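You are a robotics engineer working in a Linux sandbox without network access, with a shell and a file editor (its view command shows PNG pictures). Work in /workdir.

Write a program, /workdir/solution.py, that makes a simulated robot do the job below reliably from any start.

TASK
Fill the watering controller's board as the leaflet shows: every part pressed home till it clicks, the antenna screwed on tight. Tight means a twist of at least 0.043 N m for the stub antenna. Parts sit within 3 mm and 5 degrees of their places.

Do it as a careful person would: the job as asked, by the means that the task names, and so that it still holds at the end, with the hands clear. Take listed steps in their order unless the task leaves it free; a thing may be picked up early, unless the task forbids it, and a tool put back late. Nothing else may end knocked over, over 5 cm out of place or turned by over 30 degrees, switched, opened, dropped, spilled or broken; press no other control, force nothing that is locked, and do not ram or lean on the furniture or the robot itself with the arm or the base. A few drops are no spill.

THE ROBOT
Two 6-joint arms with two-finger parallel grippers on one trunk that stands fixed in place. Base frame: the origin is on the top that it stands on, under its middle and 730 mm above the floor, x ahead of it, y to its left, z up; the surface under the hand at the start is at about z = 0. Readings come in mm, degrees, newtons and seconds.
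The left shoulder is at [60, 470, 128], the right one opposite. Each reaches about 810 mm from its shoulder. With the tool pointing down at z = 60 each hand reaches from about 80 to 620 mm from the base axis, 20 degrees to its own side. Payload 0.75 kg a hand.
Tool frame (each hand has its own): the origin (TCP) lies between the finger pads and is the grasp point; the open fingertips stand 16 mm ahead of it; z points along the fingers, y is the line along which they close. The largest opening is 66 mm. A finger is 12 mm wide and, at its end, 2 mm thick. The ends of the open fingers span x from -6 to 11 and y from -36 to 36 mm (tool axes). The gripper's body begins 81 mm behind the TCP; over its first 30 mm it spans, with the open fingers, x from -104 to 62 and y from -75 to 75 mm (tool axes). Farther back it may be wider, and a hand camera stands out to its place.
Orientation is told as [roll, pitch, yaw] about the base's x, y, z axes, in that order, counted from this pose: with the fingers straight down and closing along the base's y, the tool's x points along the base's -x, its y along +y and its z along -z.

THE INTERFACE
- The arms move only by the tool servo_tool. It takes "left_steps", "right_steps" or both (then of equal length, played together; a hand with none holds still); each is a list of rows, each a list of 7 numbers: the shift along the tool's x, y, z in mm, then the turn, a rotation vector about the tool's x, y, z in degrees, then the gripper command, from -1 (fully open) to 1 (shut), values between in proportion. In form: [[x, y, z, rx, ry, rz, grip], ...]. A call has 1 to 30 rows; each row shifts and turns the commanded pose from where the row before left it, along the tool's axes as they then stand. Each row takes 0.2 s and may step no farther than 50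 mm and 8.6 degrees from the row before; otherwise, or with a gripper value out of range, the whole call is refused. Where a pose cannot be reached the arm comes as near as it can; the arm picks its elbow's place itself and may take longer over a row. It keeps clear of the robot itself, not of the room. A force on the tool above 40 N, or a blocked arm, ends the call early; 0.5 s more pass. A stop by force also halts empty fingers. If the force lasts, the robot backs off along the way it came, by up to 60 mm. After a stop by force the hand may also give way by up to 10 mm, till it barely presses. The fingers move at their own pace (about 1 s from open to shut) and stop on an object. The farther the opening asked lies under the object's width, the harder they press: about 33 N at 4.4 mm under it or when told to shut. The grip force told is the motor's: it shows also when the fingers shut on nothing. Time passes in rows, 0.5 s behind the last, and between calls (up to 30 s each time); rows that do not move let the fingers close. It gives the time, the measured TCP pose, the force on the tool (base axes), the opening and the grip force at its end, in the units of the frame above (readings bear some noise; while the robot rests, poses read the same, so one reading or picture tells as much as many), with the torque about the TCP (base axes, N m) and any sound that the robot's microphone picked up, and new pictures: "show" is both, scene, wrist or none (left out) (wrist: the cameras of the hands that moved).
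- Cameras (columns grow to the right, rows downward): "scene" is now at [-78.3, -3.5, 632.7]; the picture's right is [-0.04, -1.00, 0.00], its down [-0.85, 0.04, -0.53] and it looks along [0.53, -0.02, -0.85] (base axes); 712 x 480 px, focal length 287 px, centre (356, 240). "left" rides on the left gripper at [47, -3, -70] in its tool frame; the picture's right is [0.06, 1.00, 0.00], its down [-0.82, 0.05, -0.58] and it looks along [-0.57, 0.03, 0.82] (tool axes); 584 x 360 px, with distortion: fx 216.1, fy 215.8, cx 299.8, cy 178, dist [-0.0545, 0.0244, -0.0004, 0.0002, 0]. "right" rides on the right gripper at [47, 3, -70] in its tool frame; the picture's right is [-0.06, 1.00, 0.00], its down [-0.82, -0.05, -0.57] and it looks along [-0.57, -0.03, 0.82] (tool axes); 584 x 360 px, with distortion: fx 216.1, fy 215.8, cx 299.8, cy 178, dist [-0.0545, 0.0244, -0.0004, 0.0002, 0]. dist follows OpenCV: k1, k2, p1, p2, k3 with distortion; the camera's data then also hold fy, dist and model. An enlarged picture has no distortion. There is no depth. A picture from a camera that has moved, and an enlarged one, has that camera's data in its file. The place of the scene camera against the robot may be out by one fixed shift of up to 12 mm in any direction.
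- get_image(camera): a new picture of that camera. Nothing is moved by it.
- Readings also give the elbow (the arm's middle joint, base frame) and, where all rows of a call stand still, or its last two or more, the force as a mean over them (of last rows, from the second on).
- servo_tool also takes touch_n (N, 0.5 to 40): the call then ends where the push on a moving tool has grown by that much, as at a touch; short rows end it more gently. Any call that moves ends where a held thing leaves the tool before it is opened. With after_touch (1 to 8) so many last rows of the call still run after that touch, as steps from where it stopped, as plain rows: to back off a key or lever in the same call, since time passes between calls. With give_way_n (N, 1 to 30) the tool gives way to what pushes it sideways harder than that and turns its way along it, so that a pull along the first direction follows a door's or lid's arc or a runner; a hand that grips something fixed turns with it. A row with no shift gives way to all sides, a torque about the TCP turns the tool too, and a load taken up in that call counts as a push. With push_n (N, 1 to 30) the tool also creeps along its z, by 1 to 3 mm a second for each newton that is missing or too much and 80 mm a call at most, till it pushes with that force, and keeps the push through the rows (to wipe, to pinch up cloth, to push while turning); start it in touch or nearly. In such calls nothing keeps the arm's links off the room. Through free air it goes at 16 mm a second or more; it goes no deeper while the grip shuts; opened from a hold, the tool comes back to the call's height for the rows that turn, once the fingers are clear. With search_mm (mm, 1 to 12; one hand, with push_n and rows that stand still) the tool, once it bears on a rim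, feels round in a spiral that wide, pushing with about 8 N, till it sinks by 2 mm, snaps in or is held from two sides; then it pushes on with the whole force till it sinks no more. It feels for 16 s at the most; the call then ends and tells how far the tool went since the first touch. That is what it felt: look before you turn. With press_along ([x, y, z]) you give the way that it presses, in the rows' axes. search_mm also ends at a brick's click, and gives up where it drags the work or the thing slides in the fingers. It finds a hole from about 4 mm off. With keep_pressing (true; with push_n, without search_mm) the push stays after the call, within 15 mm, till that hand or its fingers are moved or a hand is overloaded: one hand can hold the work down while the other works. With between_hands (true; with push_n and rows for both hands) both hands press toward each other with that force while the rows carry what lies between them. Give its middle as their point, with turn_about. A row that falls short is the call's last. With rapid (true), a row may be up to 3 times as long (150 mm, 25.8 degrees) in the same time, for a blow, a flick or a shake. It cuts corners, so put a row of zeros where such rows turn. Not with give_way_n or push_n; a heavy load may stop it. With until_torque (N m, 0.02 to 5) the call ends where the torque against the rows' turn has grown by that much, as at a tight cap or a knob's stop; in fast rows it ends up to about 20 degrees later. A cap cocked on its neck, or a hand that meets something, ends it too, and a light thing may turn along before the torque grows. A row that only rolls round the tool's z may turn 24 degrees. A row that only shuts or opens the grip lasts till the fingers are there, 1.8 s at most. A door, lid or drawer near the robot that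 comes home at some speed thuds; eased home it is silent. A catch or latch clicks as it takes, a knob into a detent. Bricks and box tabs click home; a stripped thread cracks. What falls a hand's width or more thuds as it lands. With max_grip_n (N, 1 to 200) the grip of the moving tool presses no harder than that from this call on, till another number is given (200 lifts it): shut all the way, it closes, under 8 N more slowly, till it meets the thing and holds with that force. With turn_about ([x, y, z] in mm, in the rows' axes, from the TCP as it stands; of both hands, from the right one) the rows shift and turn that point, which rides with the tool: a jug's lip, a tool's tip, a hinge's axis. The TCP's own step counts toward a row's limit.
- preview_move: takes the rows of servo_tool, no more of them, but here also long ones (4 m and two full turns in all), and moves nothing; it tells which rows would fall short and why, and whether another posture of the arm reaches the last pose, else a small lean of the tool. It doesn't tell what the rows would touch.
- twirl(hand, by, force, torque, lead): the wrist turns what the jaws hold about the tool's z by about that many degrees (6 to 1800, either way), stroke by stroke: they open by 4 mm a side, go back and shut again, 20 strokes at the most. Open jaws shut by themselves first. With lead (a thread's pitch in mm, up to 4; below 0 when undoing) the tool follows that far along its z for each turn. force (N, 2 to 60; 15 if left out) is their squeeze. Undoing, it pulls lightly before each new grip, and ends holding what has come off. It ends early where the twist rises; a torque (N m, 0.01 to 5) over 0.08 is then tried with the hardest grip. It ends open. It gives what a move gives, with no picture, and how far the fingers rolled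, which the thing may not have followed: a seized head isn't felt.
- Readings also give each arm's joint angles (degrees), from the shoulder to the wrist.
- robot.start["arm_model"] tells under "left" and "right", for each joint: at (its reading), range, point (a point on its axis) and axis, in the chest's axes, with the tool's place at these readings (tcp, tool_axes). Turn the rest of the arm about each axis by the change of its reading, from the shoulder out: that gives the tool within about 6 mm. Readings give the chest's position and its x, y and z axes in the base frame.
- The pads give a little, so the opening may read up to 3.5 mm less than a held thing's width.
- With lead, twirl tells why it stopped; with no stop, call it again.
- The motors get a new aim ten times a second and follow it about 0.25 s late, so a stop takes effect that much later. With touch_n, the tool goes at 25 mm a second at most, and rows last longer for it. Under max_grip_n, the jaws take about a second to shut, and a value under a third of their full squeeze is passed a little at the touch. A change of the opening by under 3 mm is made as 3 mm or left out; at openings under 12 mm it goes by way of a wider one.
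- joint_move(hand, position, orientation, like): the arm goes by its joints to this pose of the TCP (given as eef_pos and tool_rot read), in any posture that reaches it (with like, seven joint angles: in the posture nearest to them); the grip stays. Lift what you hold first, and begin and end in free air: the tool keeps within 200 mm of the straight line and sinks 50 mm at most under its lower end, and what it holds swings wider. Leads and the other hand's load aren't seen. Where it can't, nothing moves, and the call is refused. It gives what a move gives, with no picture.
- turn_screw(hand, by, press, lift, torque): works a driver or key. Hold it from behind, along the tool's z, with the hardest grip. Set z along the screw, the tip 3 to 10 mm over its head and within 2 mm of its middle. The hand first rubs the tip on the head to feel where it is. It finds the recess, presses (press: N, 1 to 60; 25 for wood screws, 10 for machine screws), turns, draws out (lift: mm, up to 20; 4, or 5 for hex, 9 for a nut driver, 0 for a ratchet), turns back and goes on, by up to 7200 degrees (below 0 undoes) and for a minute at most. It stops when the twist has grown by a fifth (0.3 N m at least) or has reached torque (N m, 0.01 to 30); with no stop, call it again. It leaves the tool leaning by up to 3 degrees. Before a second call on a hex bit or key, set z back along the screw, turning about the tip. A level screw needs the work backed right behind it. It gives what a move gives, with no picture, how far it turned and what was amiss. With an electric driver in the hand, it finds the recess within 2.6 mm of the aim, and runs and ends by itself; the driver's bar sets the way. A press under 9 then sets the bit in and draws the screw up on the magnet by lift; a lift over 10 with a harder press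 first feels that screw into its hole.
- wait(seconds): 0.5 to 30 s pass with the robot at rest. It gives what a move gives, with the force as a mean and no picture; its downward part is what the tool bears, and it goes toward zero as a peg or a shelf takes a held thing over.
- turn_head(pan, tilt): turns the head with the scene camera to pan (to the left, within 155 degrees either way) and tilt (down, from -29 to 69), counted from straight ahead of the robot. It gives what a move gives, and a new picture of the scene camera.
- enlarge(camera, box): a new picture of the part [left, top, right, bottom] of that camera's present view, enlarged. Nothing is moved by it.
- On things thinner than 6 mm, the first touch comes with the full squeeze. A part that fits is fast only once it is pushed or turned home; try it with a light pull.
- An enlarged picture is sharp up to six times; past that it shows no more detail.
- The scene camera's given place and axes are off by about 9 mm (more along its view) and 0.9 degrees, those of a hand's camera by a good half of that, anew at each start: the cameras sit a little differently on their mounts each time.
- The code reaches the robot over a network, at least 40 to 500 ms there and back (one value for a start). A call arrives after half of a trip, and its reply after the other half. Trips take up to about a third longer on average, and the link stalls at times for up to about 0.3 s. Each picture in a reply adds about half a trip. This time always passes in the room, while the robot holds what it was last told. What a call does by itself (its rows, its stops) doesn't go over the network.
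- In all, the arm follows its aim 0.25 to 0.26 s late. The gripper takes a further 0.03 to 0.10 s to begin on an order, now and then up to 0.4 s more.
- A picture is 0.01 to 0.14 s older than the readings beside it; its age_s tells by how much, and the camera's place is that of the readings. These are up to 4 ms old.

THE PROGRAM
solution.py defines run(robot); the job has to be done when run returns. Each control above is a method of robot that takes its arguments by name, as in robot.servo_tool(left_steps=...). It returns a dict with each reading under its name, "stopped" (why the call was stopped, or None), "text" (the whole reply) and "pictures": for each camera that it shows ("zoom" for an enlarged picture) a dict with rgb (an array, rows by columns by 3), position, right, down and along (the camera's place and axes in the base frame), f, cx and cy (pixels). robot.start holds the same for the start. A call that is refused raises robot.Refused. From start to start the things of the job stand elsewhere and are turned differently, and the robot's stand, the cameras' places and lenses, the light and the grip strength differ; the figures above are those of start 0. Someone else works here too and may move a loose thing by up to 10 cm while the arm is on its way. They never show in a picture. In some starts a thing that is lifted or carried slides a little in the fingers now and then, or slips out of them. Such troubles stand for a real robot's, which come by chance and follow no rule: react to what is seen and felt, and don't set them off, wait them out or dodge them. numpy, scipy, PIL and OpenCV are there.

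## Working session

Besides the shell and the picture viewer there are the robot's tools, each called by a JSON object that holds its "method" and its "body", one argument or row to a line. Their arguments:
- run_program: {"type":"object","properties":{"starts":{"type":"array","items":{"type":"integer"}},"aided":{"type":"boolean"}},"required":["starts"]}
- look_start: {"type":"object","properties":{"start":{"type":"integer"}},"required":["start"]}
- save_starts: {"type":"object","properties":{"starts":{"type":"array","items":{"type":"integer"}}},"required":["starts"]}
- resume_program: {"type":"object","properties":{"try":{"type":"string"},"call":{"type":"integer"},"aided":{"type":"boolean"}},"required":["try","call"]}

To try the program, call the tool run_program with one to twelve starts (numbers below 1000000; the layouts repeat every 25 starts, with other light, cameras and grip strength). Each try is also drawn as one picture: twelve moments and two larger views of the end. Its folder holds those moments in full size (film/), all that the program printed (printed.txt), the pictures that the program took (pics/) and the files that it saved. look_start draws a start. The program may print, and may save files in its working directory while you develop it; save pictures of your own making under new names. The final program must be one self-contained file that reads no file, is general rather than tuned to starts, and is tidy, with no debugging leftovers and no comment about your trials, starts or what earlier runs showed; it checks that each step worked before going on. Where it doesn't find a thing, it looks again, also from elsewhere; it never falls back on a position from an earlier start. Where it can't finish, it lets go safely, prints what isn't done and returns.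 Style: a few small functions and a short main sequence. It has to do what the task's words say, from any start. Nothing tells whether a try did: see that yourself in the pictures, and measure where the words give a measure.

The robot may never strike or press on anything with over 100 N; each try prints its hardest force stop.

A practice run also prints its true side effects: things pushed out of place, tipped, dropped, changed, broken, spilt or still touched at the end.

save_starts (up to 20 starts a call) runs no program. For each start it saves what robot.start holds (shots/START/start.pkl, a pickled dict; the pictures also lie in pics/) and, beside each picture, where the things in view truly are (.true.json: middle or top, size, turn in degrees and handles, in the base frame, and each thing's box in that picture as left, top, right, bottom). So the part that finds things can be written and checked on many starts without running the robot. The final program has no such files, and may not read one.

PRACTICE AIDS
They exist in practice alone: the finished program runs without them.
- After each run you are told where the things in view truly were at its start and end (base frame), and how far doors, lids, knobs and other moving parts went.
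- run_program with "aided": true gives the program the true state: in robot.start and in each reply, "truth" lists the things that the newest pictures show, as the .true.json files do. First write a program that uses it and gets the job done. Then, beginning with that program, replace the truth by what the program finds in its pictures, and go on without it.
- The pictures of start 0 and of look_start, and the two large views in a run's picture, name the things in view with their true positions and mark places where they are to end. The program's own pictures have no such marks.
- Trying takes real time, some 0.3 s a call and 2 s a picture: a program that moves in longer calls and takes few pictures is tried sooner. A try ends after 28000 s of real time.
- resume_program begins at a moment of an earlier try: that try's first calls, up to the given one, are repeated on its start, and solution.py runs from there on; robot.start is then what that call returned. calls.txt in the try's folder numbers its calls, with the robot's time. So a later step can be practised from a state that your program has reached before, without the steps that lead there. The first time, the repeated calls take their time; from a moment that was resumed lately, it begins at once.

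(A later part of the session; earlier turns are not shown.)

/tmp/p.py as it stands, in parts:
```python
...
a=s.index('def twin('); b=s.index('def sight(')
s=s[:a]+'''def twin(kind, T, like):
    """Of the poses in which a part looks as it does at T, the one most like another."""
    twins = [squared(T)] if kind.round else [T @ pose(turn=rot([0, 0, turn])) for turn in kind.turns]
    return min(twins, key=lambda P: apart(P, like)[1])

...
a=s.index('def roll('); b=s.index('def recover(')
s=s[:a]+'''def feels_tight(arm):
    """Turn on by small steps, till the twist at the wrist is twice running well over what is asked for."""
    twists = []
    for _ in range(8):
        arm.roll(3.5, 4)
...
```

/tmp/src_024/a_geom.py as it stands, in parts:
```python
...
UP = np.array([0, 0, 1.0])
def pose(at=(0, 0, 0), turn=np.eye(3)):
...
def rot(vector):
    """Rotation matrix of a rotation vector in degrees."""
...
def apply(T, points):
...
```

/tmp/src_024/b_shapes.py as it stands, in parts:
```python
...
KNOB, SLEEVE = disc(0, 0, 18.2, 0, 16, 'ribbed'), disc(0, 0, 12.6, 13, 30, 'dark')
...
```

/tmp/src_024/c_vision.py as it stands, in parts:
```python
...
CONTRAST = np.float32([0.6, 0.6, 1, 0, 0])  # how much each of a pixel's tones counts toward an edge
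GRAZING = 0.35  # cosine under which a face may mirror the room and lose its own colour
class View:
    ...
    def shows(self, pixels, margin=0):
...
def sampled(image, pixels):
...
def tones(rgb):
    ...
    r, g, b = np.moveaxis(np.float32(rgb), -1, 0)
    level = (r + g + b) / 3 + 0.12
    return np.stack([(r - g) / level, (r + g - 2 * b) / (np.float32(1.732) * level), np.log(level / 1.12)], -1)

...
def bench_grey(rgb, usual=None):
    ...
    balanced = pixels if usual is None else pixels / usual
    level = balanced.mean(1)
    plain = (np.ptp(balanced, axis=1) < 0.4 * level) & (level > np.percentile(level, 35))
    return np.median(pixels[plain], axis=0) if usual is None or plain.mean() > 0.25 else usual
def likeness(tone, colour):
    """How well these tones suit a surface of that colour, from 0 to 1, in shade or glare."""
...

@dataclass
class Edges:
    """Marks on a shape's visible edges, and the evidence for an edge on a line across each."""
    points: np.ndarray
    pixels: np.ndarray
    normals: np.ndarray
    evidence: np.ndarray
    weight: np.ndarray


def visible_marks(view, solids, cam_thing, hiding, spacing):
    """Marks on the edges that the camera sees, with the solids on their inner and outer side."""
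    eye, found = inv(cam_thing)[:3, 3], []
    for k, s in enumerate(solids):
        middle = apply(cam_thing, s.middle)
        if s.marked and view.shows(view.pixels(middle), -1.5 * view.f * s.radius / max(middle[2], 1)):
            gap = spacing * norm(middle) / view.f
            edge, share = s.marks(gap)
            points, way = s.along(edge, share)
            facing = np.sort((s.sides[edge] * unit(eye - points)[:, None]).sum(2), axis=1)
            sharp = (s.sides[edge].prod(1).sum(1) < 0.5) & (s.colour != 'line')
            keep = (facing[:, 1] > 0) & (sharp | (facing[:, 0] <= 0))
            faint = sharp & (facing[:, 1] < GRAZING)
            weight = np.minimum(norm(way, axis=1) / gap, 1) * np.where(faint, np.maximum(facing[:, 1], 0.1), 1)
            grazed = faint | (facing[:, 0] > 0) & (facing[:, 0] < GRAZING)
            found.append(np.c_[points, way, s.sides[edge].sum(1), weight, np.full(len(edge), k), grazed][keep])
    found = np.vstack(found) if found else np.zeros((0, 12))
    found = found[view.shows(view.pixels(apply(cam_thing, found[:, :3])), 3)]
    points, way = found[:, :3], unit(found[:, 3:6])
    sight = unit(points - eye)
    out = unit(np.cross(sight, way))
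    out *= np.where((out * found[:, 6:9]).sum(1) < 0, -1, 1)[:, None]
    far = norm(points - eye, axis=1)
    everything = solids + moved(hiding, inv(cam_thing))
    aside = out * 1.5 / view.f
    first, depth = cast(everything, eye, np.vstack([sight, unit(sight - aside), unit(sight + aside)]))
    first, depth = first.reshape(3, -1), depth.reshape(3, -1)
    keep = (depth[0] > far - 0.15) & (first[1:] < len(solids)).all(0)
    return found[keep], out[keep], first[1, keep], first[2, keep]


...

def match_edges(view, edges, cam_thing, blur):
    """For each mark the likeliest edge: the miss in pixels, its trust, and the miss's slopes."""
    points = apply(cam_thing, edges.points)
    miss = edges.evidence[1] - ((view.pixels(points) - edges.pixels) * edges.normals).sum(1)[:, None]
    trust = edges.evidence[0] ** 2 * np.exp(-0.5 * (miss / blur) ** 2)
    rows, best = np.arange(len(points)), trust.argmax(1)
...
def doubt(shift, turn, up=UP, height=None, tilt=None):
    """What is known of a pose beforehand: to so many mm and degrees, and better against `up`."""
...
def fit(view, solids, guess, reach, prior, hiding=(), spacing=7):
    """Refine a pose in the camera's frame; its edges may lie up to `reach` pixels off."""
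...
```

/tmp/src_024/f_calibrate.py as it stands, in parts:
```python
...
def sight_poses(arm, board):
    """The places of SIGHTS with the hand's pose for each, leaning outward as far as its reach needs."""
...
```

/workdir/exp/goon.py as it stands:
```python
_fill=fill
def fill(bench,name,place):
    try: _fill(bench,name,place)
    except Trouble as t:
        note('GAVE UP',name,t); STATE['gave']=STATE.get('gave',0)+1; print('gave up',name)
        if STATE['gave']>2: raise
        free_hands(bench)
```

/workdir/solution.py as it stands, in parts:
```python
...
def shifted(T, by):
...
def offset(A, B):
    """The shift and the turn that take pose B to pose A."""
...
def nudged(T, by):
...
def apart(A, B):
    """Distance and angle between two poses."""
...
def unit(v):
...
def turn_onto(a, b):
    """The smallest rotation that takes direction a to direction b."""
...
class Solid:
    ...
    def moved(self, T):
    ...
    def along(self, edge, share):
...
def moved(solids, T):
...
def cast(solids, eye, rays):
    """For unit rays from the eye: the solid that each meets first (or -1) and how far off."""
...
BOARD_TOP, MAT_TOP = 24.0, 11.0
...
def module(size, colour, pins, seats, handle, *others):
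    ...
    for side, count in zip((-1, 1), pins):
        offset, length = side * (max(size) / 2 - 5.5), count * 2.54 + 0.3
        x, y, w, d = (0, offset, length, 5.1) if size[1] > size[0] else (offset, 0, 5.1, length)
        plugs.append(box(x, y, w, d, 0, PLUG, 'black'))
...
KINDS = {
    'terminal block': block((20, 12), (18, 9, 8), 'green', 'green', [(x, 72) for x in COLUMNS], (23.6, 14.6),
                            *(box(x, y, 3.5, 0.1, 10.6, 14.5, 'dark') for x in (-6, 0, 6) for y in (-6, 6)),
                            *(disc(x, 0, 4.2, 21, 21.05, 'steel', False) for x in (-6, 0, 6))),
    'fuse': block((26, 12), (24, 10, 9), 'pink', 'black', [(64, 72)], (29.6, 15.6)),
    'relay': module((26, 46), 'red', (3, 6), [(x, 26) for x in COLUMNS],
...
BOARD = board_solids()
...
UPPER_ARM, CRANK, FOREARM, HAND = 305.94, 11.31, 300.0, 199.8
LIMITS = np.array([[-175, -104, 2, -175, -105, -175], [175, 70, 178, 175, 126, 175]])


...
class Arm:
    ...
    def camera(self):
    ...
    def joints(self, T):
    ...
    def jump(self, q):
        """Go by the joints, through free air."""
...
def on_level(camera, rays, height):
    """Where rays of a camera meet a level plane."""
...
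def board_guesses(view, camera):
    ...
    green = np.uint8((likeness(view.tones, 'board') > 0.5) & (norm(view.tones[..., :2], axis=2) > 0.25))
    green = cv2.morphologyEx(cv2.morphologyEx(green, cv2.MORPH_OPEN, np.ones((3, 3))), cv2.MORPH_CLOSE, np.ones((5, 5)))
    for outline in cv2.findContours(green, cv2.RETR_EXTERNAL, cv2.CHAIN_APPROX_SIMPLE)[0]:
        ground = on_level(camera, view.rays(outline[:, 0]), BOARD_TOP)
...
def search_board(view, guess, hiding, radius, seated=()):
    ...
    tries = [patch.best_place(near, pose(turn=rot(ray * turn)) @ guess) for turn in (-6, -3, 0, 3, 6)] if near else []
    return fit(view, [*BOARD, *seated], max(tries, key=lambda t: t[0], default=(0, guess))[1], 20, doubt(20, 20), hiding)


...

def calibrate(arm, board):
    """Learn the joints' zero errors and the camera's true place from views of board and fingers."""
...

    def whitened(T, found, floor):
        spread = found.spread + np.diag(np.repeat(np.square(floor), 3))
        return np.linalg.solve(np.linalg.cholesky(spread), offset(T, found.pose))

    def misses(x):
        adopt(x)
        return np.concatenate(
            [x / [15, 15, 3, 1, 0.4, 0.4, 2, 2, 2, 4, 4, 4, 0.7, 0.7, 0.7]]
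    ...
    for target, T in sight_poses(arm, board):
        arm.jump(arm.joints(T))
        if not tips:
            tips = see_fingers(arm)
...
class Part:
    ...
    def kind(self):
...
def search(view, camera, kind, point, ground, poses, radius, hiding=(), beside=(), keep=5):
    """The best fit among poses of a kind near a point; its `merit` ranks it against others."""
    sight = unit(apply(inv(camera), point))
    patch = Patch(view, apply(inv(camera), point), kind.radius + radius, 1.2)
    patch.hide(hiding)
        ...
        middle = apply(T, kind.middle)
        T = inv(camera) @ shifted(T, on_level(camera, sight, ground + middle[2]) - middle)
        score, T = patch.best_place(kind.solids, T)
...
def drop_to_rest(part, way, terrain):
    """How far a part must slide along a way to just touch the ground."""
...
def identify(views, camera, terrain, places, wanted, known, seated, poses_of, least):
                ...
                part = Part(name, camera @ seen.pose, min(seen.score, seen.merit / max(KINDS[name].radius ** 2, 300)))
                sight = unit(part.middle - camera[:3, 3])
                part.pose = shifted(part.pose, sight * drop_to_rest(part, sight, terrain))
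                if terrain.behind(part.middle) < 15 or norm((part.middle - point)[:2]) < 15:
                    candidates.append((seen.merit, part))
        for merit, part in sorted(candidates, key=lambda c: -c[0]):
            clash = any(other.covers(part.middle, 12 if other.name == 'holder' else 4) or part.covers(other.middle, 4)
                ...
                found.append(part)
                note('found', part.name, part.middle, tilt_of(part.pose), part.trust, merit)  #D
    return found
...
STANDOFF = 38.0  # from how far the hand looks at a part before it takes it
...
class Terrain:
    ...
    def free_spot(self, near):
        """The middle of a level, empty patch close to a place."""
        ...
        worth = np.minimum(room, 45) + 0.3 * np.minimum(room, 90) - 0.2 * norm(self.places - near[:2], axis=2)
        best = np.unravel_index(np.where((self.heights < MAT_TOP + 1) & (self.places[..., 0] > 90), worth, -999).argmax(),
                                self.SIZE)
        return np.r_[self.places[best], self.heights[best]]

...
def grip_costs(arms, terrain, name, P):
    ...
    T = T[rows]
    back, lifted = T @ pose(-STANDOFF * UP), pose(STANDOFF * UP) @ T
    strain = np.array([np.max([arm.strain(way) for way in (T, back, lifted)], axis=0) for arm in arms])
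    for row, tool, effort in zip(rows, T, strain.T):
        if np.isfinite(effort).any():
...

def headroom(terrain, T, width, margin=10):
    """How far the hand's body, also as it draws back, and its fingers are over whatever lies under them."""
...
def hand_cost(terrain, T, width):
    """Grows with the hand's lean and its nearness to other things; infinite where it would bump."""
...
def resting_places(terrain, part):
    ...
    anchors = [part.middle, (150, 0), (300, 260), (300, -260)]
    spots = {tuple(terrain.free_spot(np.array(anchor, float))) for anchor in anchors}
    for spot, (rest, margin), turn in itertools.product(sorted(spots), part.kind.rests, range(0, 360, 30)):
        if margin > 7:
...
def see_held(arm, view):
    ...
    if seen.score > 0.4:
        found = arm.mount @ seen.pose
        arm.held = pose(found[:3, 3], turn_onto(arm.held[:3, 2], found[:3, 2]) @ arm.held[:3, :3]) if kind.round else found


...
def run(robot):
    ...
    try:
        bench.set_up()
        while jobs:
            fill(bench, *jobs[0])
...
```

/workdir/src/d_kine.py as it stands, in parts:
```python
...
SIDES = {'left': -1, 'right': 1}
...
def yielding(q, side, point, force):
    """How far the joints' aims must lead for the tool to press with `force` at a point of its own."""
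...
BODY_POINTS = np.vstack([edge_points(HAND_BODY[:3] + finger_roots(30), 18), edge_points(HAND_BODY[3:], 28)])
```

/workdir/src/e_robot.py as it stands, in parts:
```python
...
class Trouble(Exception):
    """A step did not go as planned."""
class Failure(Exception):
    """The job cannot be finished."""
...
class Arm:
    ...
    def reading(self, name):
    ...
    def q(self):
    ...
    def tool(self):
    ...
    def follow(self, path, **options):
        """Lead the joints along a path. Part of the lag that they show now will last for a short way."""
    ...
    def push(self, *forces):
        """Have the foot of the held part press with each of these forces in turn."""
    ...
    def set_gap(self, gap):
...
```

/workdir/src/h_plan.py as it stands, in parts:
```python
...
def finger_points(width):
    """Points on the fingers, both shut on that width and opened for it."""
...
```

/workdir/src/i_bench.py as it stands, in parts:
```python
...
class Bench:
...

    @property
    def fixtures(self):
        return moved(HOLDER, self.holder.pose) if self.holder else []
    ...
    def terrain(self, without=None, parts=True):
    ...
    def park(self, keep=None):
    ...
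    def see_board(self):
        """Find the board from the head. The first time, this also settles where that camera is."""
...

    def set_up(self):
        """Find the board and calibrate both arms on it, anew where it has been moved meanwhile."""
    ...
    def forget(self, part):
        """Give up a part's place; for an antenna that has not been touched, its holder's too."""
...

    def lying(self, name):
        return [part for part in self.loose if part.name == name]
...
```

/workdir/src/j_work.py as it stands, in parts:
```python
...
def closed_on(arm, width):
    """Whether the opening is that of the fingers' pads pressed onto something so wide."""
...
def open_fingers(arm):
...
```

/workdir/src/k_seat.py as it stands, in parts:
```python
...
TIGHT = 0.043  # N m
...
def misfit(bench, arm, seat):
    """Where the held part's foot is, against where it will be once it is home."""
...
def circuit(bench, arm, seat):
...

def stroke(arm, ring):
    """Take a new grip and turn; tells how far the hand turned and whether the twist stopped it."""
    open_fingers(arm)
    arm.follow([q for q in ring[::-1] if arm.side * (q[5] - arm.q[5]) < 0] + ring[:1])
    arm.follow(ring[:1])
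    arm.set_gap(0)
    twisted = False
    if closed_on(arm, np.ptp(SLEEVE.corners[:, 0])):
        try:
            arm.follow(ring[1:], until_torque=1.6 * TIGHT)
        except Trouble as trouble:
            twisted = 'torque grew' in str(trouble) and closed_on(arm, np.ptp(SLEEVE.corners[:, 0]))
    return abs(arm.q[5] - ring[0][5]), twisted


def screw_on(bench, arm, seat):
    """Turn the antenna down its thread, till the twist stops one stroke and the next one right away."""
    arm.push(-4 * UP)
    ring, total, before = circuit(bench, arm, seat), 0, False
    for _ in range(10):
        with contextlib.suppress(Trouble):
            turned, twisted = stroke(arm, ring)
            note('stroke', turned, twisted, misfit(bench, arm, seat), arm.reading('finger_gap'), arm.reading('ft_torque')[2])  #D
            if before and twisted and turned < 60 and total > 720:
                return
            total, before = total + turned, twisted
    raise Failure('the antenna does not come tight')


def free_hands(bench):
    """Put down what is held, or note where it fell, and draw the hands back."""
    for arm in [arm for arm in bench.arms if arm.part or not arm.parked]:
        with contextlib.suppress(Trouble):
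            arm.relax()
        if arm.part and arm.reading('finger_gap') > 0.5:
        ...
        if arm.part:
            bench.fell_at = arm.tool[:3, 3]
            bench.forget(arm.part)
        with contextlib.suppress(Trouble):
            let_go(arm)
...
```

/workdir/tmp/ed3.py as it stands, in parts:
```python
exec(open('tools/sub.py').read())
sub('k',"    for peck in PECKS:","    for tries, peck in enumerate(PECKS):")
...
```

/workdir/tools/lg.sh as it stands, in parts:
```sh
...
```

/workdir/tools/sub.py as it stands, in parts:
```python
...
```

```bash
cd /workdir; export OMP_NUM_THREADS=1; cat > tmp/ed4.py <<'E'
exec(open('tools/sub.py').read())
s=open('src/k_seat.py').read(); a=s.index('def stroke('); b=s.index('def free_hands(')
s=s[:a]+'''def stroke(arm, ring):
    """Take a new grip and turn, pressing lightly; tells how far the hand turned and whether the twist stopped it."""
    sleeve, down, twisted = np.ptp(SLEEVE.corners[:, 0]), -5 * UP, False
    open_fingers(arm)
    arm.follow([q for q in ring[::-1] if arm.side * (q[5] - arm.q[5]) < 0] + ring[:1])
    arm.follow(ring[:1])
    arm.set_gap(0)
    if closed_on(arm, sleeve):
        arm.push(down)
        try:
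            arm.follow([q + yielding(q, arm.side, arm.held[:3, 3], down) for q in ring[1:]], until_torque=1.6 * TIGHT)
        except Trouble as trouble:
            twisted = 'torque grew' in str(trouble) and closed_on(arm, sleeve)
    return abs(arm.q[5] - ring[0][5]), twisted


def screw_on(bench, arm, seat):
    """Turn the antenna down its thread, till the twist stops one stroke and the next two right away."""
    arm.push(-4 * UP)
    antenna, ring, total, stops = arm.part, circuit(bench, arm, seat), 0, 0
    for _ in range(12):
        with contextlib.suppress(Trouble):
            turned, twisted = stroke(arm, ring)
            note('stroke', turned, twisted, misfit(bench, arm, seat), arm.reading('finger_gap'), arm.reading('force'), arm.reading('ft_torque')[2])  #D
            total, stops = total + turned, stops + 1 if twisted and turned < 60 else int(twisted)
        if stops >= 3 and total > 720:
            return
        if arm.reading('finger_gap') < 0.5:
            bench.lose(antenna, arm)
            raise Trouble('the antenna came off its stud')
    raise Failure('the antenna does not come tight')


'''+s[b:]
open('src/k_seat.py','w').write(s)
sub('k',"""            bench.fell_at = arm.tool[:3, 3]
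            bench.forget(arm.part)
""","""            bench.lose(arm.part, arm)
""")
sub('i','''    def lying(self, name):''','''    def lose(self, part, arm):
        """Note that the part has fallen from this hand."""
        self.fell_at = arm.tool[:3, 3]
        self.forget(part)

    def lying(self, name):''')
E
python tmp/ed4.py; for x in 70:276 61:257 64:79 73:61; do s=${x%:*}; c=${x#*:}; echo "-- $s"; W=150 tools/lg.sh 025_start$s $((c-9)) $((c+17)) "plan|board" | head -14; done; W=160 tools/lg.sh 025_start64 462 500 "plan|step" | head -30
```

```text
-- 70
268 ===== relay [20. 26.] [475.7 -9.2 23.1]
271 sight relay 0.00 0.00 moved [21.6 25.2 0. ] 9.50 tilt 8.99 drop -1.00 #55
274 sight relay 0.13 11.19 moved [8.8 42. 5. ] 176.10 tilt 136.59 drop -0.75 #56
276 sight relay 0.00 0.00 moved [47.2 -3.4 0. ] 8.96 tilt 7.65 drop -2.25 #57
276 TROUBLE the relay is not where it was seen
292 gone knob [501.5 -333. 19.2]
292 gone knob [513.3 -177. 19.2]
292 found relay [478.8 47.3 23.1] 0.27 0.90 1480.25
292 found knob [501.6 -333. 19.2] 0.41 0.75 296.28
292 found knob [513.3 -176.9 19.2] 0.75 0.62 187.01
292 ===== relay [20. 26.] [478.8 47.3 23.1]
-- 61
250 ===== relay [-68. 26.] [211.1 322.3 23.1]
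252 sight relay 0.00 0.00 moved [-23. -20.6 0. ] 12.60 tilt 12.00 drop -2.50 #50
254 sight relay 0.25 17.82 moved [7.1 43. 2.3] 80.05 tilt 27.46 drop 0.75 #51
257 sight relay 0.00 0.00 moved [-58.1 -12.8 0. ] 9.02 tilt 8.34 drop 5.25 #52
257 TROUBLE the relay is not where it was seen
261 ===== relay [-68. 26.] [302. 176.4 22.9]
264 sight relay 0.94 1801.24 moved [-0.3 -0.2 1.6] 0.45 tilt 0.10 drop 1.50 #53
267 at part [1.2 0.5 -0.5]
268 gripped 14.20 15.50 [0.7 0.8 -1.9]
270 held 0.89 [-0.8 -0. -1.3 -0.1 -0.2 0.1] gap 14.20 #54
272 held 0.91 [0.2 0.1 -0.5 -0.3 -0. -0.2] gap 14.20 #55
272 seat 0.87 472.26 [-0.1 -0.2 0. 0.2 -0.4 0.1] #56
274 held 0.91 [0. 0. -0.1 -0.1 -0. -0. ] gap 14.20 #57
274 seat 0.85 521.56 [-0. -0.1 0.4 -0. -0.2 0. ] #58
-- 64
72 found display [153.6 -272.1 8.4] 0.51 0.92 1718.89
72 found main controller [145.5 120.3 9.3] 0.81 0.83 1452.12
72 found relay [449.2 74.9 23.2] 0.29 0.88 1442.60
72 found relay [280.9 258.5 23.2] 0.46 0.87 1389.81
72 found relay [477.8 132.2 23.1] 0.39 0.90 1387.56
72 found power module [298.1 -259.8 22.7] 0.59 0.84 1219.85
72 found relay [308.4 341.3 17.9] 18.29 0.88 1120.47
72 found alarm [152. -137.9 9.3] 0.48 0.92 964.36
72 found term [362.3 -244.5 17.5] 89.34 0.78 635.13
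72 found term [432.8 1.7 17.4] 90.17 0.79 561.73
72 found holder [398.3 -373.4 45. ] 1.30 0.86 2077.15
72 found term [405.1 126.8 17.5] 90.91 0.77 614.49
72 found term [490.2 -5.2 17.5] 91.27 0.74 590.59
72 found fuse [188.9 -357.2 17.3] 90.93 0.68 575.17
-- 73
52 found display [153.5 -96.4 8.5] 0.84 0.90 1628.89
52 found relay [175.4 191. 12.1] 1.00 0.91 1548.73
52 found relay [486.9 73.9 23.1] 0.33 0.89 1423.37
52 found relay [340.8 114.9 23.3] 0.74 0.89 1357.44
52 found main controller [186.4 57.8 9.4] 1.20 0.80 1315.72
52 found relay [313.6 325.8 18.3] 16.72 0.89 1276.23
52 found power module [398.3 -280.6 22.8] 0.74 0.84 1212.51
52 found alarm [217.9 -386.1 20.7] 0.72 0.89 982.91
52 found fuse [299.4 -402.9 17.5] 90.04 0.89 866.26
52 found term [449.1 -299.2 17.4] 89.01 0.77 670.38
52 found holder [404.7 -397.6 45. ] 1.26 0.87 2133.32
52 found term [503.3 -36. 17.6] 90.94 0.75 593.52
52 found term [489.4 -2.6 17.4] 88.71 0.69 585.81
52 found term [455.3 -124.6 17.4] 90.09 0.72 565.08
463 held 0.81 [0.2 -0.1 0.1 0.1 0.1 -0.1] gap 18.90 #96
464 reply servo_tool stopped in row 13 (left hand): the held thing left the tool; the commanded pose is now the measured one
464 TROUBLE stopped in row 13 (left hand): the held thing left the tool; the commanded pose is now the measured one
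473 board 0.75 [311.3 -55.2 24.3]
482 gone knob [404.2 -448.1 19.3]
482 gone knob [476.1 -165.4 19.3]
482 found main controller [249. 60.8 33.5] 1.10 0.86 1902.29
482 found knob [404.2 -448.1 19.3] 0.45 0.72 284.25
482 found knob [476.1 -165.4 19.3] 0.45 0.76 264.88
482 ===== main controller [-108. -46.] [249. 60.8 33.5]
484 sight main controller 0.89 1749.03 moved [-0.8 -0.1 0.3] 1.16 tilt 0.11 drop 0.75 #97
487 at part [-0.1 -0.3 0.3]
488 gripped 18.90 20.00 [-1. -0.1 -1.2]
490 held 0.82 [0.9 -0.1 -1. 0.3 0.1 0.3] gap 18.90 #98
492 held 0.79 [-0. -0. 0. 0.3 0. 0. ] gap 18.90 #99
492 seat 0.86 208.60 [-0.3 -0.2 -0.6 -0. 0. 0.1] #100
494 held 0.79 [0. 0. -0.1 0. -0. -0. ] gap 18.90 #101
494 seat 0.82 185.48 [-0. 0.2 -0.3 0. -0. 0. ] #102
498 wiggled [-0.2 -0.1 1.9] [-1. 1.7 6.2]
498 peck [0. 0.] [-0.2 -0.1 1.9 0.4 0.1 -0.3] [-1. 1.7 6.2]
499 reply servo_tool heard: snap
499 push 10 [-0. 0.2 0.4] [1.4 -1.2 10.7]
499 home [-0. 0.2 0.4 0.7 -0.3 -0.4]
```

```bash
cd /workdir; cat tools/build.py; python tools/build.py final; cp solution.py tmp/final.py; awk 'length>120{print FILENAME":"FNR": "length}' tmp/final.py; python - <<'E'
import ast,re,collections
s=open('tmp/final.py').read(); t=ast.parse(s)
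names=collections.Counter(re.findall(r'[A-Za-z_]\w*',s))
defs=set()
for n in ast.walk(t):
    if isinstance(n,(ast.FunctionDef,ast.ClassDef)): defs.add(n.name)
    if isinstance(n,ast.Name) and isinstance(n.ctx,ast.Store): defs.add(n.id)
    if isinstance(n,ast.Attribute) and isinstance(n.ctx,ast.Store): defs.add(n.attr)
    if isinstance(n,ast.alias): defs.add(n.asname or n.name)
print([d for d in defs if names[d]<2])
for f in ast.walk(t):
    if isinstance(f,ast.FunctionDef):
        st={n.id for n in ast.walk(f) if isinstance(n,ast.Name) and isinstance(n.ctx,ast.Store)}|{a.arg for a in f.args.args}
        ld={n.id for n in ast.walk(f) if isinstance(n,ast.Name) and isinstance(n.ctx,ast.Load)}
        u=st-ld-{'_','self'}
        if u: print(f.name,u)
        if f.end_lineno-f.lineno>27: print('long',f.name,f.end_lineno-f.lineno+1)
print(len(s.split('\n')))
E
```

```text
import sys,glob,re
# build.py UPTO [extra files]: concatenate src modules up to a letter, plus extras, into solution.py; UPTO=final strips '#D' lines
final=sys.argv[1]=='final'
txt=''.join(open(f).read() for f in sorted(glob.glob('/workdir/src/[a-z]_*.py')) if final or f.split('/')[-1][0]<=sys.argv[1])
if final: txt=''.join(l for l in txt.splitlines(True) if not l.rstrip().endswith('#D'))
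txt+=''.join('\n\n'+open(f).read() for f in sys.argv[2:])
open('/workdir/solution.py','w').write(txt); compile(txt,'s','exec'); print(txt.count('\n'),'lines')
1909 lines
tmp/final.py:946: 121
tmp/final.py:1217: 122
tmp/final.py:1626: 123
tmp/final.py:1693: 123
['run', '__post_init__', 'LIMITS']
long visible_marks 29
long find_edges 42
long calibrate 31
identify {'merit'}
1910
```

```bash
cd /workdir; export OMP_NUM_THREADS=1; cat > tmp/t_calclear.py <<'E'
exec(open('/workdir/tools/replay.py').read())
for xy in ((279,-15),(328,35),(328,-65),(279,-65),(360,60)):
  board=pose((*xy,24),rot([0,0,-90]))
  for h in SIDES:
    a=FakeArm(h); out=[]
    for t,T in sight_poses(a,board):
        P=apply(T,np.vstack([BODY_POINTS,finger_points(53)])); B=apply(inv(board),P); off=(abs(B[:,0])>150)|(abs(B[:,1])>110)
        out.append((int(P[:,2].min()),int(P[off,2].min()) if off.any() else 0))
    print(xy,h,out)
H=[]
for f in glob.glob('runs/02[0-5]*/bench_*.pkl'):
    d=pickle.load(open(f,'rb'))
    if d['holder'] is not None: H.append(tuple(apply(inv(d['board']),d['holder'][:3,3])[:2].round(-1).astype(int).tolist()))
print(sorted(set(H)))
E
python tmp/t_calclear.py
```

```text
(279, -15) left [(208, 329), (116, 210), (94, 120), (82, 163), (94, 128), (99, 132), (68, 98)]
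(279, -15) right [(208, 329), (116, 210), (94, 120), (82, 163), (94, 131), (99, 132), (68, 98)]
(328, 35) left [(208, 329), (116, 210), (94, 120), (82, 163), (94, 131), (99, 132), (68, 98)]
(328, 35) right [(199, 282), (116, 210), (94, 120), (87, 138), (102, 160), (99, 132), (68, 98)]
(328, -65) left [(199, 282), (111, 194), (94, 120), (85, 123), (106, 202), (99, 132), (69, 89)]
(328, -65) right [(208, 329), (116, 210), (94, 120), (82, 163), (94, 133), (99, 132), (68, 98)]
(279, -65) left [(199, 282), (116, 210), (94, 120), (86, 127), (102, 153), (99, 132), (68, 98)]
(279, -65) right [(208, 329), (116, 210), (94, 120), (82, 163), (83, 102), (99, 132), (68, 98)]
(360, 60) left [(208, 329), (116, 210), (94, 120), (82, 163), (94, 135), (99, 132), (68, 98)]
(360, 60) right [(199, 282), (111, 195), (94, 120), (85, 121), (105, 223), (99, 132), (70, 90)]
[(290, 90), (310, 110), (320, 80)]
```

```bash
cd /workdir; export OMP_NUM_THREADS=1; cat > tmp/ed5.py <<'E'
exec(open('tools/sub.py').read())
sub('d',"LIMITS = np.array([[-175, -104, 2, -175, -105, -175], [175, 70, 178, 175, 126, 175]])\n","")
sub('b',"""        offset, length = side * (max(size) / 2 - 5.5), count * 2.54 + 0.3
        x, y, w, d = (0, offset, length, 5.1) if size[1] > size[0] else (offset, 0, 5.1, length)""",
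"""        out, length = side * (max(size) / 2 - 5.5), count * 2.54 + 0.3
        x, y, w, d = (0, out, length, 5.1) if size[1] > size[0] else (out, 0, 5.1, length)""")
sub('c',"""    level = (r + g + b) / 3 + 0.12
    return np.stack([(r - g) / level, (r + g - 2 * b) / (np.float32(1.732) * level), np.log(level / 1.12)], -1)""",
"""    light = (r + g + b) / 3 + 0.12
    return np.stack([(r - g) / light, (r + g - 2 * b) / (np.float32(1.732) * light), np.log(light / 1.12)], -1)""")
sub('c',"""    level = balanced.mean(1)
    plain = (np.ptp(balanced, axis=1) < 0.4 * level) & (level > np.percentile(level, 35))""",
"""    light = balanced.mean(1)
    plain = (np.ptp(balanced, axis=1) < 0.4 * light) & (light > np.percentile(light, 35))""")
s=open('src/c_vision.py').read(); a=s.index("@dataclass\nclass Edges"); b=s.index("def match_edges(")
s=s[:a]+'''@dataclass
class Marks:
    """Points on the edges of a shape that the camera sees."""
    points: np.ndarray
    ways: np.ndarray  # along the edge
    outs: np.ndarray  # across it, away from its solid
    weight: np.ndarray
    grazed: np.ndarray  # whether a face there is seen at a flat angle
    own: np.ndarray  # the colours of its solid, and of what shows just inside and just outside the edge
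    inner: np.ndarray
    outer: np.ndarray


@dataclass
class Edges:
    """Marks in a picture, and on a line across each the evidence for an edge and its exact place."""
    points: np.ndarray
    pixels: np.ndarray
    normals: np.ndarray
    evidence: np.ndarray
    places: np.ndarray
    weight: np.ndarray


def facing_marks(s, eye, gap):
    """Rows of point, way, normal, weight and grazing for the edges of a solid that face the eye."""
    edge, share = s.marks(gap)
    points, way = s.along(edge, share)
    facing = np.sort((s.sides[edge] * unit(eye - points)[:, None]).sum(2), axis=1)
    sharp = (s.sides[edge].prod(1).sum(1) < 0.5) & (s.colour != 'line')
    keep = (facing[:, 1] > 0) & (sharp | (facing[:, 0] <= 0))
    faint = sharp & (facing[:, 1] < GRAZING)
    weight = np.minimum(norm(way, axis=1) / gap, 1) * np.where(faint, np.maximum(facing[:, 1], 0.1), 1)
    grazed = faint | (facing[:, 0] > 0) & (facing[:, 0] < GRAZING)
    return np.c_[points, way, s.sides[edge].sum(1), weight, grazed][keep]


def visible_marks(view, solids, cam_thing, hiding, spacing):
    """Marks so many pixels apart, but for those out of the picture or behind something."""
    eye, found = inv(cam_thing)[:3, 3], [np.zeros((0, 12))]
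    for k, s in enumerate(solids):
        middle = apply(cam_thing, s.middle)
        if s.marked and view.shows(view.pixels(middle), -1.5 * view.f * s.radius / max(middle[2], 1)):
            found.append(np.insert(facing_marks(s, eye, spacing * norm(middle) / view.f), 11, k, axis=1))
    found = np.vstack(found)
    found = found[view.shows(view.pixels(apply(cam_thing, found[:, :3])), 3)]
    points, ways, normals, weight, grazed, own = *np.hsplit(found[:, :9], 3), *found[:, 9:].T
    rays, ways = unit(points - eye), unit(ways)
    outs = unit(np.cross(rays, ways))
    outs *= np.where((outs * normals).sum(1) < 0, -1, 1)[:, None]
    aside, everything = outs * 1.5 / view.f, solids + moved(hiding, inv(cam_thing))
    first, depth = cast(everything, eye, np.vstack([rays, unit(rays - aside), unit(rays + aside)]))
    first, depth = first.reshape(3, -1), depth.reshape(3, -1)
    keep = (depth[0] > norm(points - eye, axis=1) - 0.15) & (first[1:] < len(solids)).all(0)
    colours = np.array([s.colour for s in solids] + [''])[np.vstack([own.astype(int), first[1:]])[:, keep]]
    return Marks(points[keep], ways[keep], outs[keep], weight[keep], grazed[keep], *colours)


def across(values, by):
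    """Values on lines across edges, each taken so many pixels (3 at most) farther out."""
    return values[:, 3 + by:values.shape[1] - 3 + by]


def suits(tone, colours):
    """How well the tones in each row suit the colour of that row."""
    result = np.zeros(tone.shape[:2])
    for colour in set(colours) - {'', 'line'}:
        result[colours == colour] = likeness(tone[colours == colour], colour)
    return result


def edge_evidence(tone, marks):
    """On a line across each mark: the evidence for its edge, and the sharpness that peaks right on it."""
    step = norm((across(tone, 1) - across(tone, -1)) * CONTRAST, axis=2)
    excuse = 0.7 * np.maximum(tone[..., 4], marks.grazed[:, None])
    inside = np.maximum(suits(across(tone, -3), marks.inner), across(excuse, -3))
    outside = np.where(marks.outer[:, None] == '', 1 - 0.7 * suits(across(tone, 3), marks.inner),
                       np.maximum(suits(across(tone, 3), marks.outer), across(excuse, 3)))
    evidence = step / (step + 0.08) * (0.25 + 0.75 * inside) * (0.4 + 0.6 * outside)
    light, printed = tone[..., 2], marks.own[:, None] == 'line'
    ridge = np.maximum(across(light, 0) - np.maximum(across(light, -3), across(light, 3)), 0)
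    return np.where(printed, ridge / (ridge + 0.25), evidence), np.where(printed, across(light, 0), step)


def find_edges(view, solids, cam_thing, hiding, reach, spacing):
    """The picture's edges within `reach` pixels of the shape's; None if too little of it shows."""
    marks = visible_marks(view, solids, cam_thing, hiding, spacing)
    if len(marks.points) < 8:
        return None
    pixels, ahead, outward = (view.pixels(apply(cam_thing, marks.points + 0.1 * way))
                              for way in (0, marks.ways, marks.outs))
    tangents = unit(ahead - pixels)
    normals = tangents[:, ::-1] * [1, -1]
    normals *= np.where((normals * (outward - pixels)).sum(1) < 0, -1, 1)[:, None]
    line = pixels[:, None] + np.arange(-reach - 3, reach + 4)[None, :, None] * normals[:, None]
    tone = sum(sampled(view.tones, line + side * tangents[:, None]) for side in (-1.5, 0, 1.5)) / 3
    evidence, sharpness = edge_evidence(tone, marks)
    before, after = np.roll(sharpness, 1, 1), np.roll(sharpness, -1, 1)
    peak = (sharpness >= before) & (sharpness > after) & view.shows(across(line, 0))
    peak[:, [0, -1]] = False
    places = np.arange(-reach, reach + 1) + np.clip(
        0.5 * (before - after) / np.minimum(before - 2 * sharpness + after, -1e-6), -0.5, 0.5)
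    crease = (marks.inner == marks.outer) & (marks.own != 'line')
    return Edges(marks.points, pixels, normals, evidence * peak, places, marks.weight * np.where(crease, 0.35, 1))


'''+s[b:]
s=s.replace("edges.evidence[1]","edges.places").replace("edges.evidence[0]","edges.evidence")
open('src/c_vision.py','w').write(s)
sub('f',"""    green = cv2.morphologyEx(cv2.morphologyEx(green, cv2.MORPH_OPEN, np.ones((3, 3))), cv2.MORPH_CLOSE, np.ones((5, 5)))
""","""    green = cv2.morphologyEx(green, cv2.MORPH_OPEN, np.ones((3, 3)))
    green = cv2.morphologyEx(green, cv2.MORPH_CLOSE, np.ones((5, 5)))
""")
sub('f',"""    return fit(view, [*BOARD, *seated], max(tries, key=lambda t: t[0], default=(0, guess))[1], 20, doubt(20, 20), hiding)
""","""    guess = max(tries, key=lambda t: t[0], default=(0, guess))[1]
    return fit(view, [*BOARD, *seated], guess, 20, doubt(20, 20), hiding)
""")
sub('f',"""    def whitened(T, found, floor):
        spread = found.spread + np.diag(np.repeat(np.square(floor), 3))
        return np.linalg.solve(np.linalg.cholesky(spread), offset(T, found.pose))

""","")
sub('f',"""def calibrate(arm, board):""",'''def whitened(T, found, floor):
    """How far a pose is from a fit, as a multiple of what the fit leaves open."""
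    spread = found.spread + np.diag(np.repeat(np.square(floor), 3))
    return np.linalg.solve(np.linalg.cholesky(spread), offset(T, found.pose))


def calibrate(arm, board):''')
sub('f',"""        arm.jump(arm.joints(T))
""","""        with contextlib.suppress(Trouble):
            arm.jump(arm.joints(T))
""")
sub('g',"""    sight = unit(apply(inv(camera), point))
""","""    ray = unit(apply(inv(camera), point))
""")
sub('g',"on_level(camera, sight, ground + middle[2])","on_level(camera, ray, ground + middle[2])")
sub('g',"""                sight = unit(part.middle - camera[:3, 3])
                part.pose = shifted(part.pose, sight * drop_to_rest(part, sight, terrain))""",
"""                ray = unit(part.middle - camera[:3, 3])
                part.pose = shifted(part.pose, ray * drop_to_rest(part, ray, terrain))""")
sub('g',"for merit, part in sorted(candidates","for _, part in sorted(candidates")
sub('g',"part.trust, merit)  #D","part.trust, _)  #D")
sub('h',"""        best = np.unravel_index(np.where((self.heights < MAT_TOP + 1) & (self.places[..., 0] > 90), worth, -999).argmax(),
                                self.SIZE)
""","""        worth[(self.heights >= MAT_TOP + 1) | (self.places[..., 0] <= 90)] = -np.inf
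        best = np.unravel_index(worth.argmax(), self.SIZE)
""")
sub('h',"""    spots = {tuple(terrain.free_spot(np.array(anchor, float))) for anchor in anchors}
    for spot, (rest, margin), turn in itertools.product(sorted(spots), part""","""    free = {tuple(terrain.free_spot(np.array(anchor, float))) for anchor in anchors}
    for spot, (rest, margin), turn in itertools.product(sorted(free), part""")
sub('j',"""        found = arm.mount @ seen.pose
        arm.held = pose(found[:3, 3], turn_onto(arm.held[:3, 2], found[:3, 2]) @ arm.held[:3, :3]) if kind.round else found
""","""        before, arm.held = arm.held, arm.mount @ seen.pose
        if kind.round:
            arm.held[:3, :3] = turn_onto(before[:3, 2], arm.held[:3, 2]) @ before[:3, :3]
""")
sub('j',"""        return place[1] + max(arm.strain(T), arm.strain(shifted(T, STANDOFF * UP)), arm.strain(T @ pose(-STANDOFF * UP))) \\
            + hand_cost(terrain, T, arm.reading('finger_gap'))
""","""        return place[1] + arm_cost(arm, T) + hand_cost(terrain, T, arm.reading('finger_gap'))
""")
sub('h',"""    back, lifted = T @ pose(-STANDOFF * UP), pose(STANDOFF * UP) @ T
    strain = np.array([np.max([arm.strain(way) for way in (T, back, lifted)], axis=0) for arm in arms])
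""","""    strain = np.array([arm_cost(arm, T) for arm in arms])
""")
sub('h','''def headroom(''','''def arm_cost(arm, T):
    """The arm's worst strain with the hand at a pose, drawn back from it and lifted from it."""
    return np.max([arm.strain(way) for way in (T, T @ pose(-STANDOFF * UP), pose(STANDOFF * UP) @ T)], axis=0)


def headroom(''')
s=open('src/i_bench.py').read(); a=s.index("    def set_up(self):"); b=s.index("    @property\n    def missing")
s=s[:a]+'''    def face_board(self):
        """Turn the head till the board is clear to see."""
        self.park()
        for pan, tilt in ((0, 58), (20, 52), (-20, 52)):
            with contextlib.suppress(Trouble):
                self.rig.call('turn_head', pan=pan, tilt=tilt)
                return self.see_board()
        raise Trouble('the board is not to be seen')

    def calibrate_arm(self, arm):
        """Calibrate an arm on the board, anew where that has been moved meanwhile."""
        for _ in range(4):
            with contextlib.suppress(Trouble):
                board, good = self.board, calibrate(arm, self.board)
                self.see_board()
                if good and (apart(board, self.board) < (1.5, 0.7)).all():
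                    return
        raise Trouble(f'the {arm.hand} arm could not be calibrated')

'''+s[b:]
open('src/i_bench.py','w').write(s)
sub('k',"""        bench.set_up()
""","""        bench.face_board()
        for arm in bench.arms:
            bench.calibrate_arm(arm)
""")
E
cp -r src /tmp/src_025b; python tmp/ed5.py; cat > tmp/t_same.py <<'E'
import sys,glob,pickle; sys.path.insert(0,'/workdir/tools')
from replay import *
old={}
for f in sorted(glob.glob('/tmp/src_025b/[a-c]_*.py')): exec(compile(open(f).read(),f,'exec'),old)
worst=0;n=0;ta=tb=0
for f in sorted(glob.glob('runs/025_start64/v*.pkl'))[::3]:
    d,v=getv(f); name=d['name']
    if name is None: continue
    res=[]
    for G in (old,globals()):
        so=G['BOARD'] if d['tag']=='seat' else G['KINDS'][name].solids
        t=time.time(); r=G['fit'](v,so,nudged(d['pose'],np.array([1,-1,0,1,0,0.])),14,doubt(3,2)); res.append((r,time.time()-t))
    worst=max(worst,abs(res[0][0].pose-res[1][0].pose).max(),abs(res[0][0].score-res[1][0].score)); n+=1; ta+=res[0][1]; tb+=res[1][1]
print(n,worst,ta,tb)
print(fit(v,KINDS['fuse'].solids,pose((5000,0,100)),14,doubt(3,2)).score, fit(v,KINDS['fuse'].solids,pose((0,0,-100)),14,doubt(3,2)).score)
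E
python tmp/t_same.py; python tools/build.py final; awk 'length>120{print FILENAME":"FNR": "length}' solution.py; timeout 400 python tmp/t_sv2.py 025_start64; python tmp/t_plan3.py 025_start73
```

```text
44 0 1.2178969383239746 1.2293291091918945
0.0 0.0
1944 lines
025_start64 19 [] 26 low [] diff []
5_start73 47 s term:l8 term:l17l6 term:r15r6 term:r10 fuse:r16r6 soil:l24r14r3 knob:r19r10r1
```

```bash
cd /workdir; python tools/build.py z exp/debug.py exp/goon.py
```

```text
2021 lines
```

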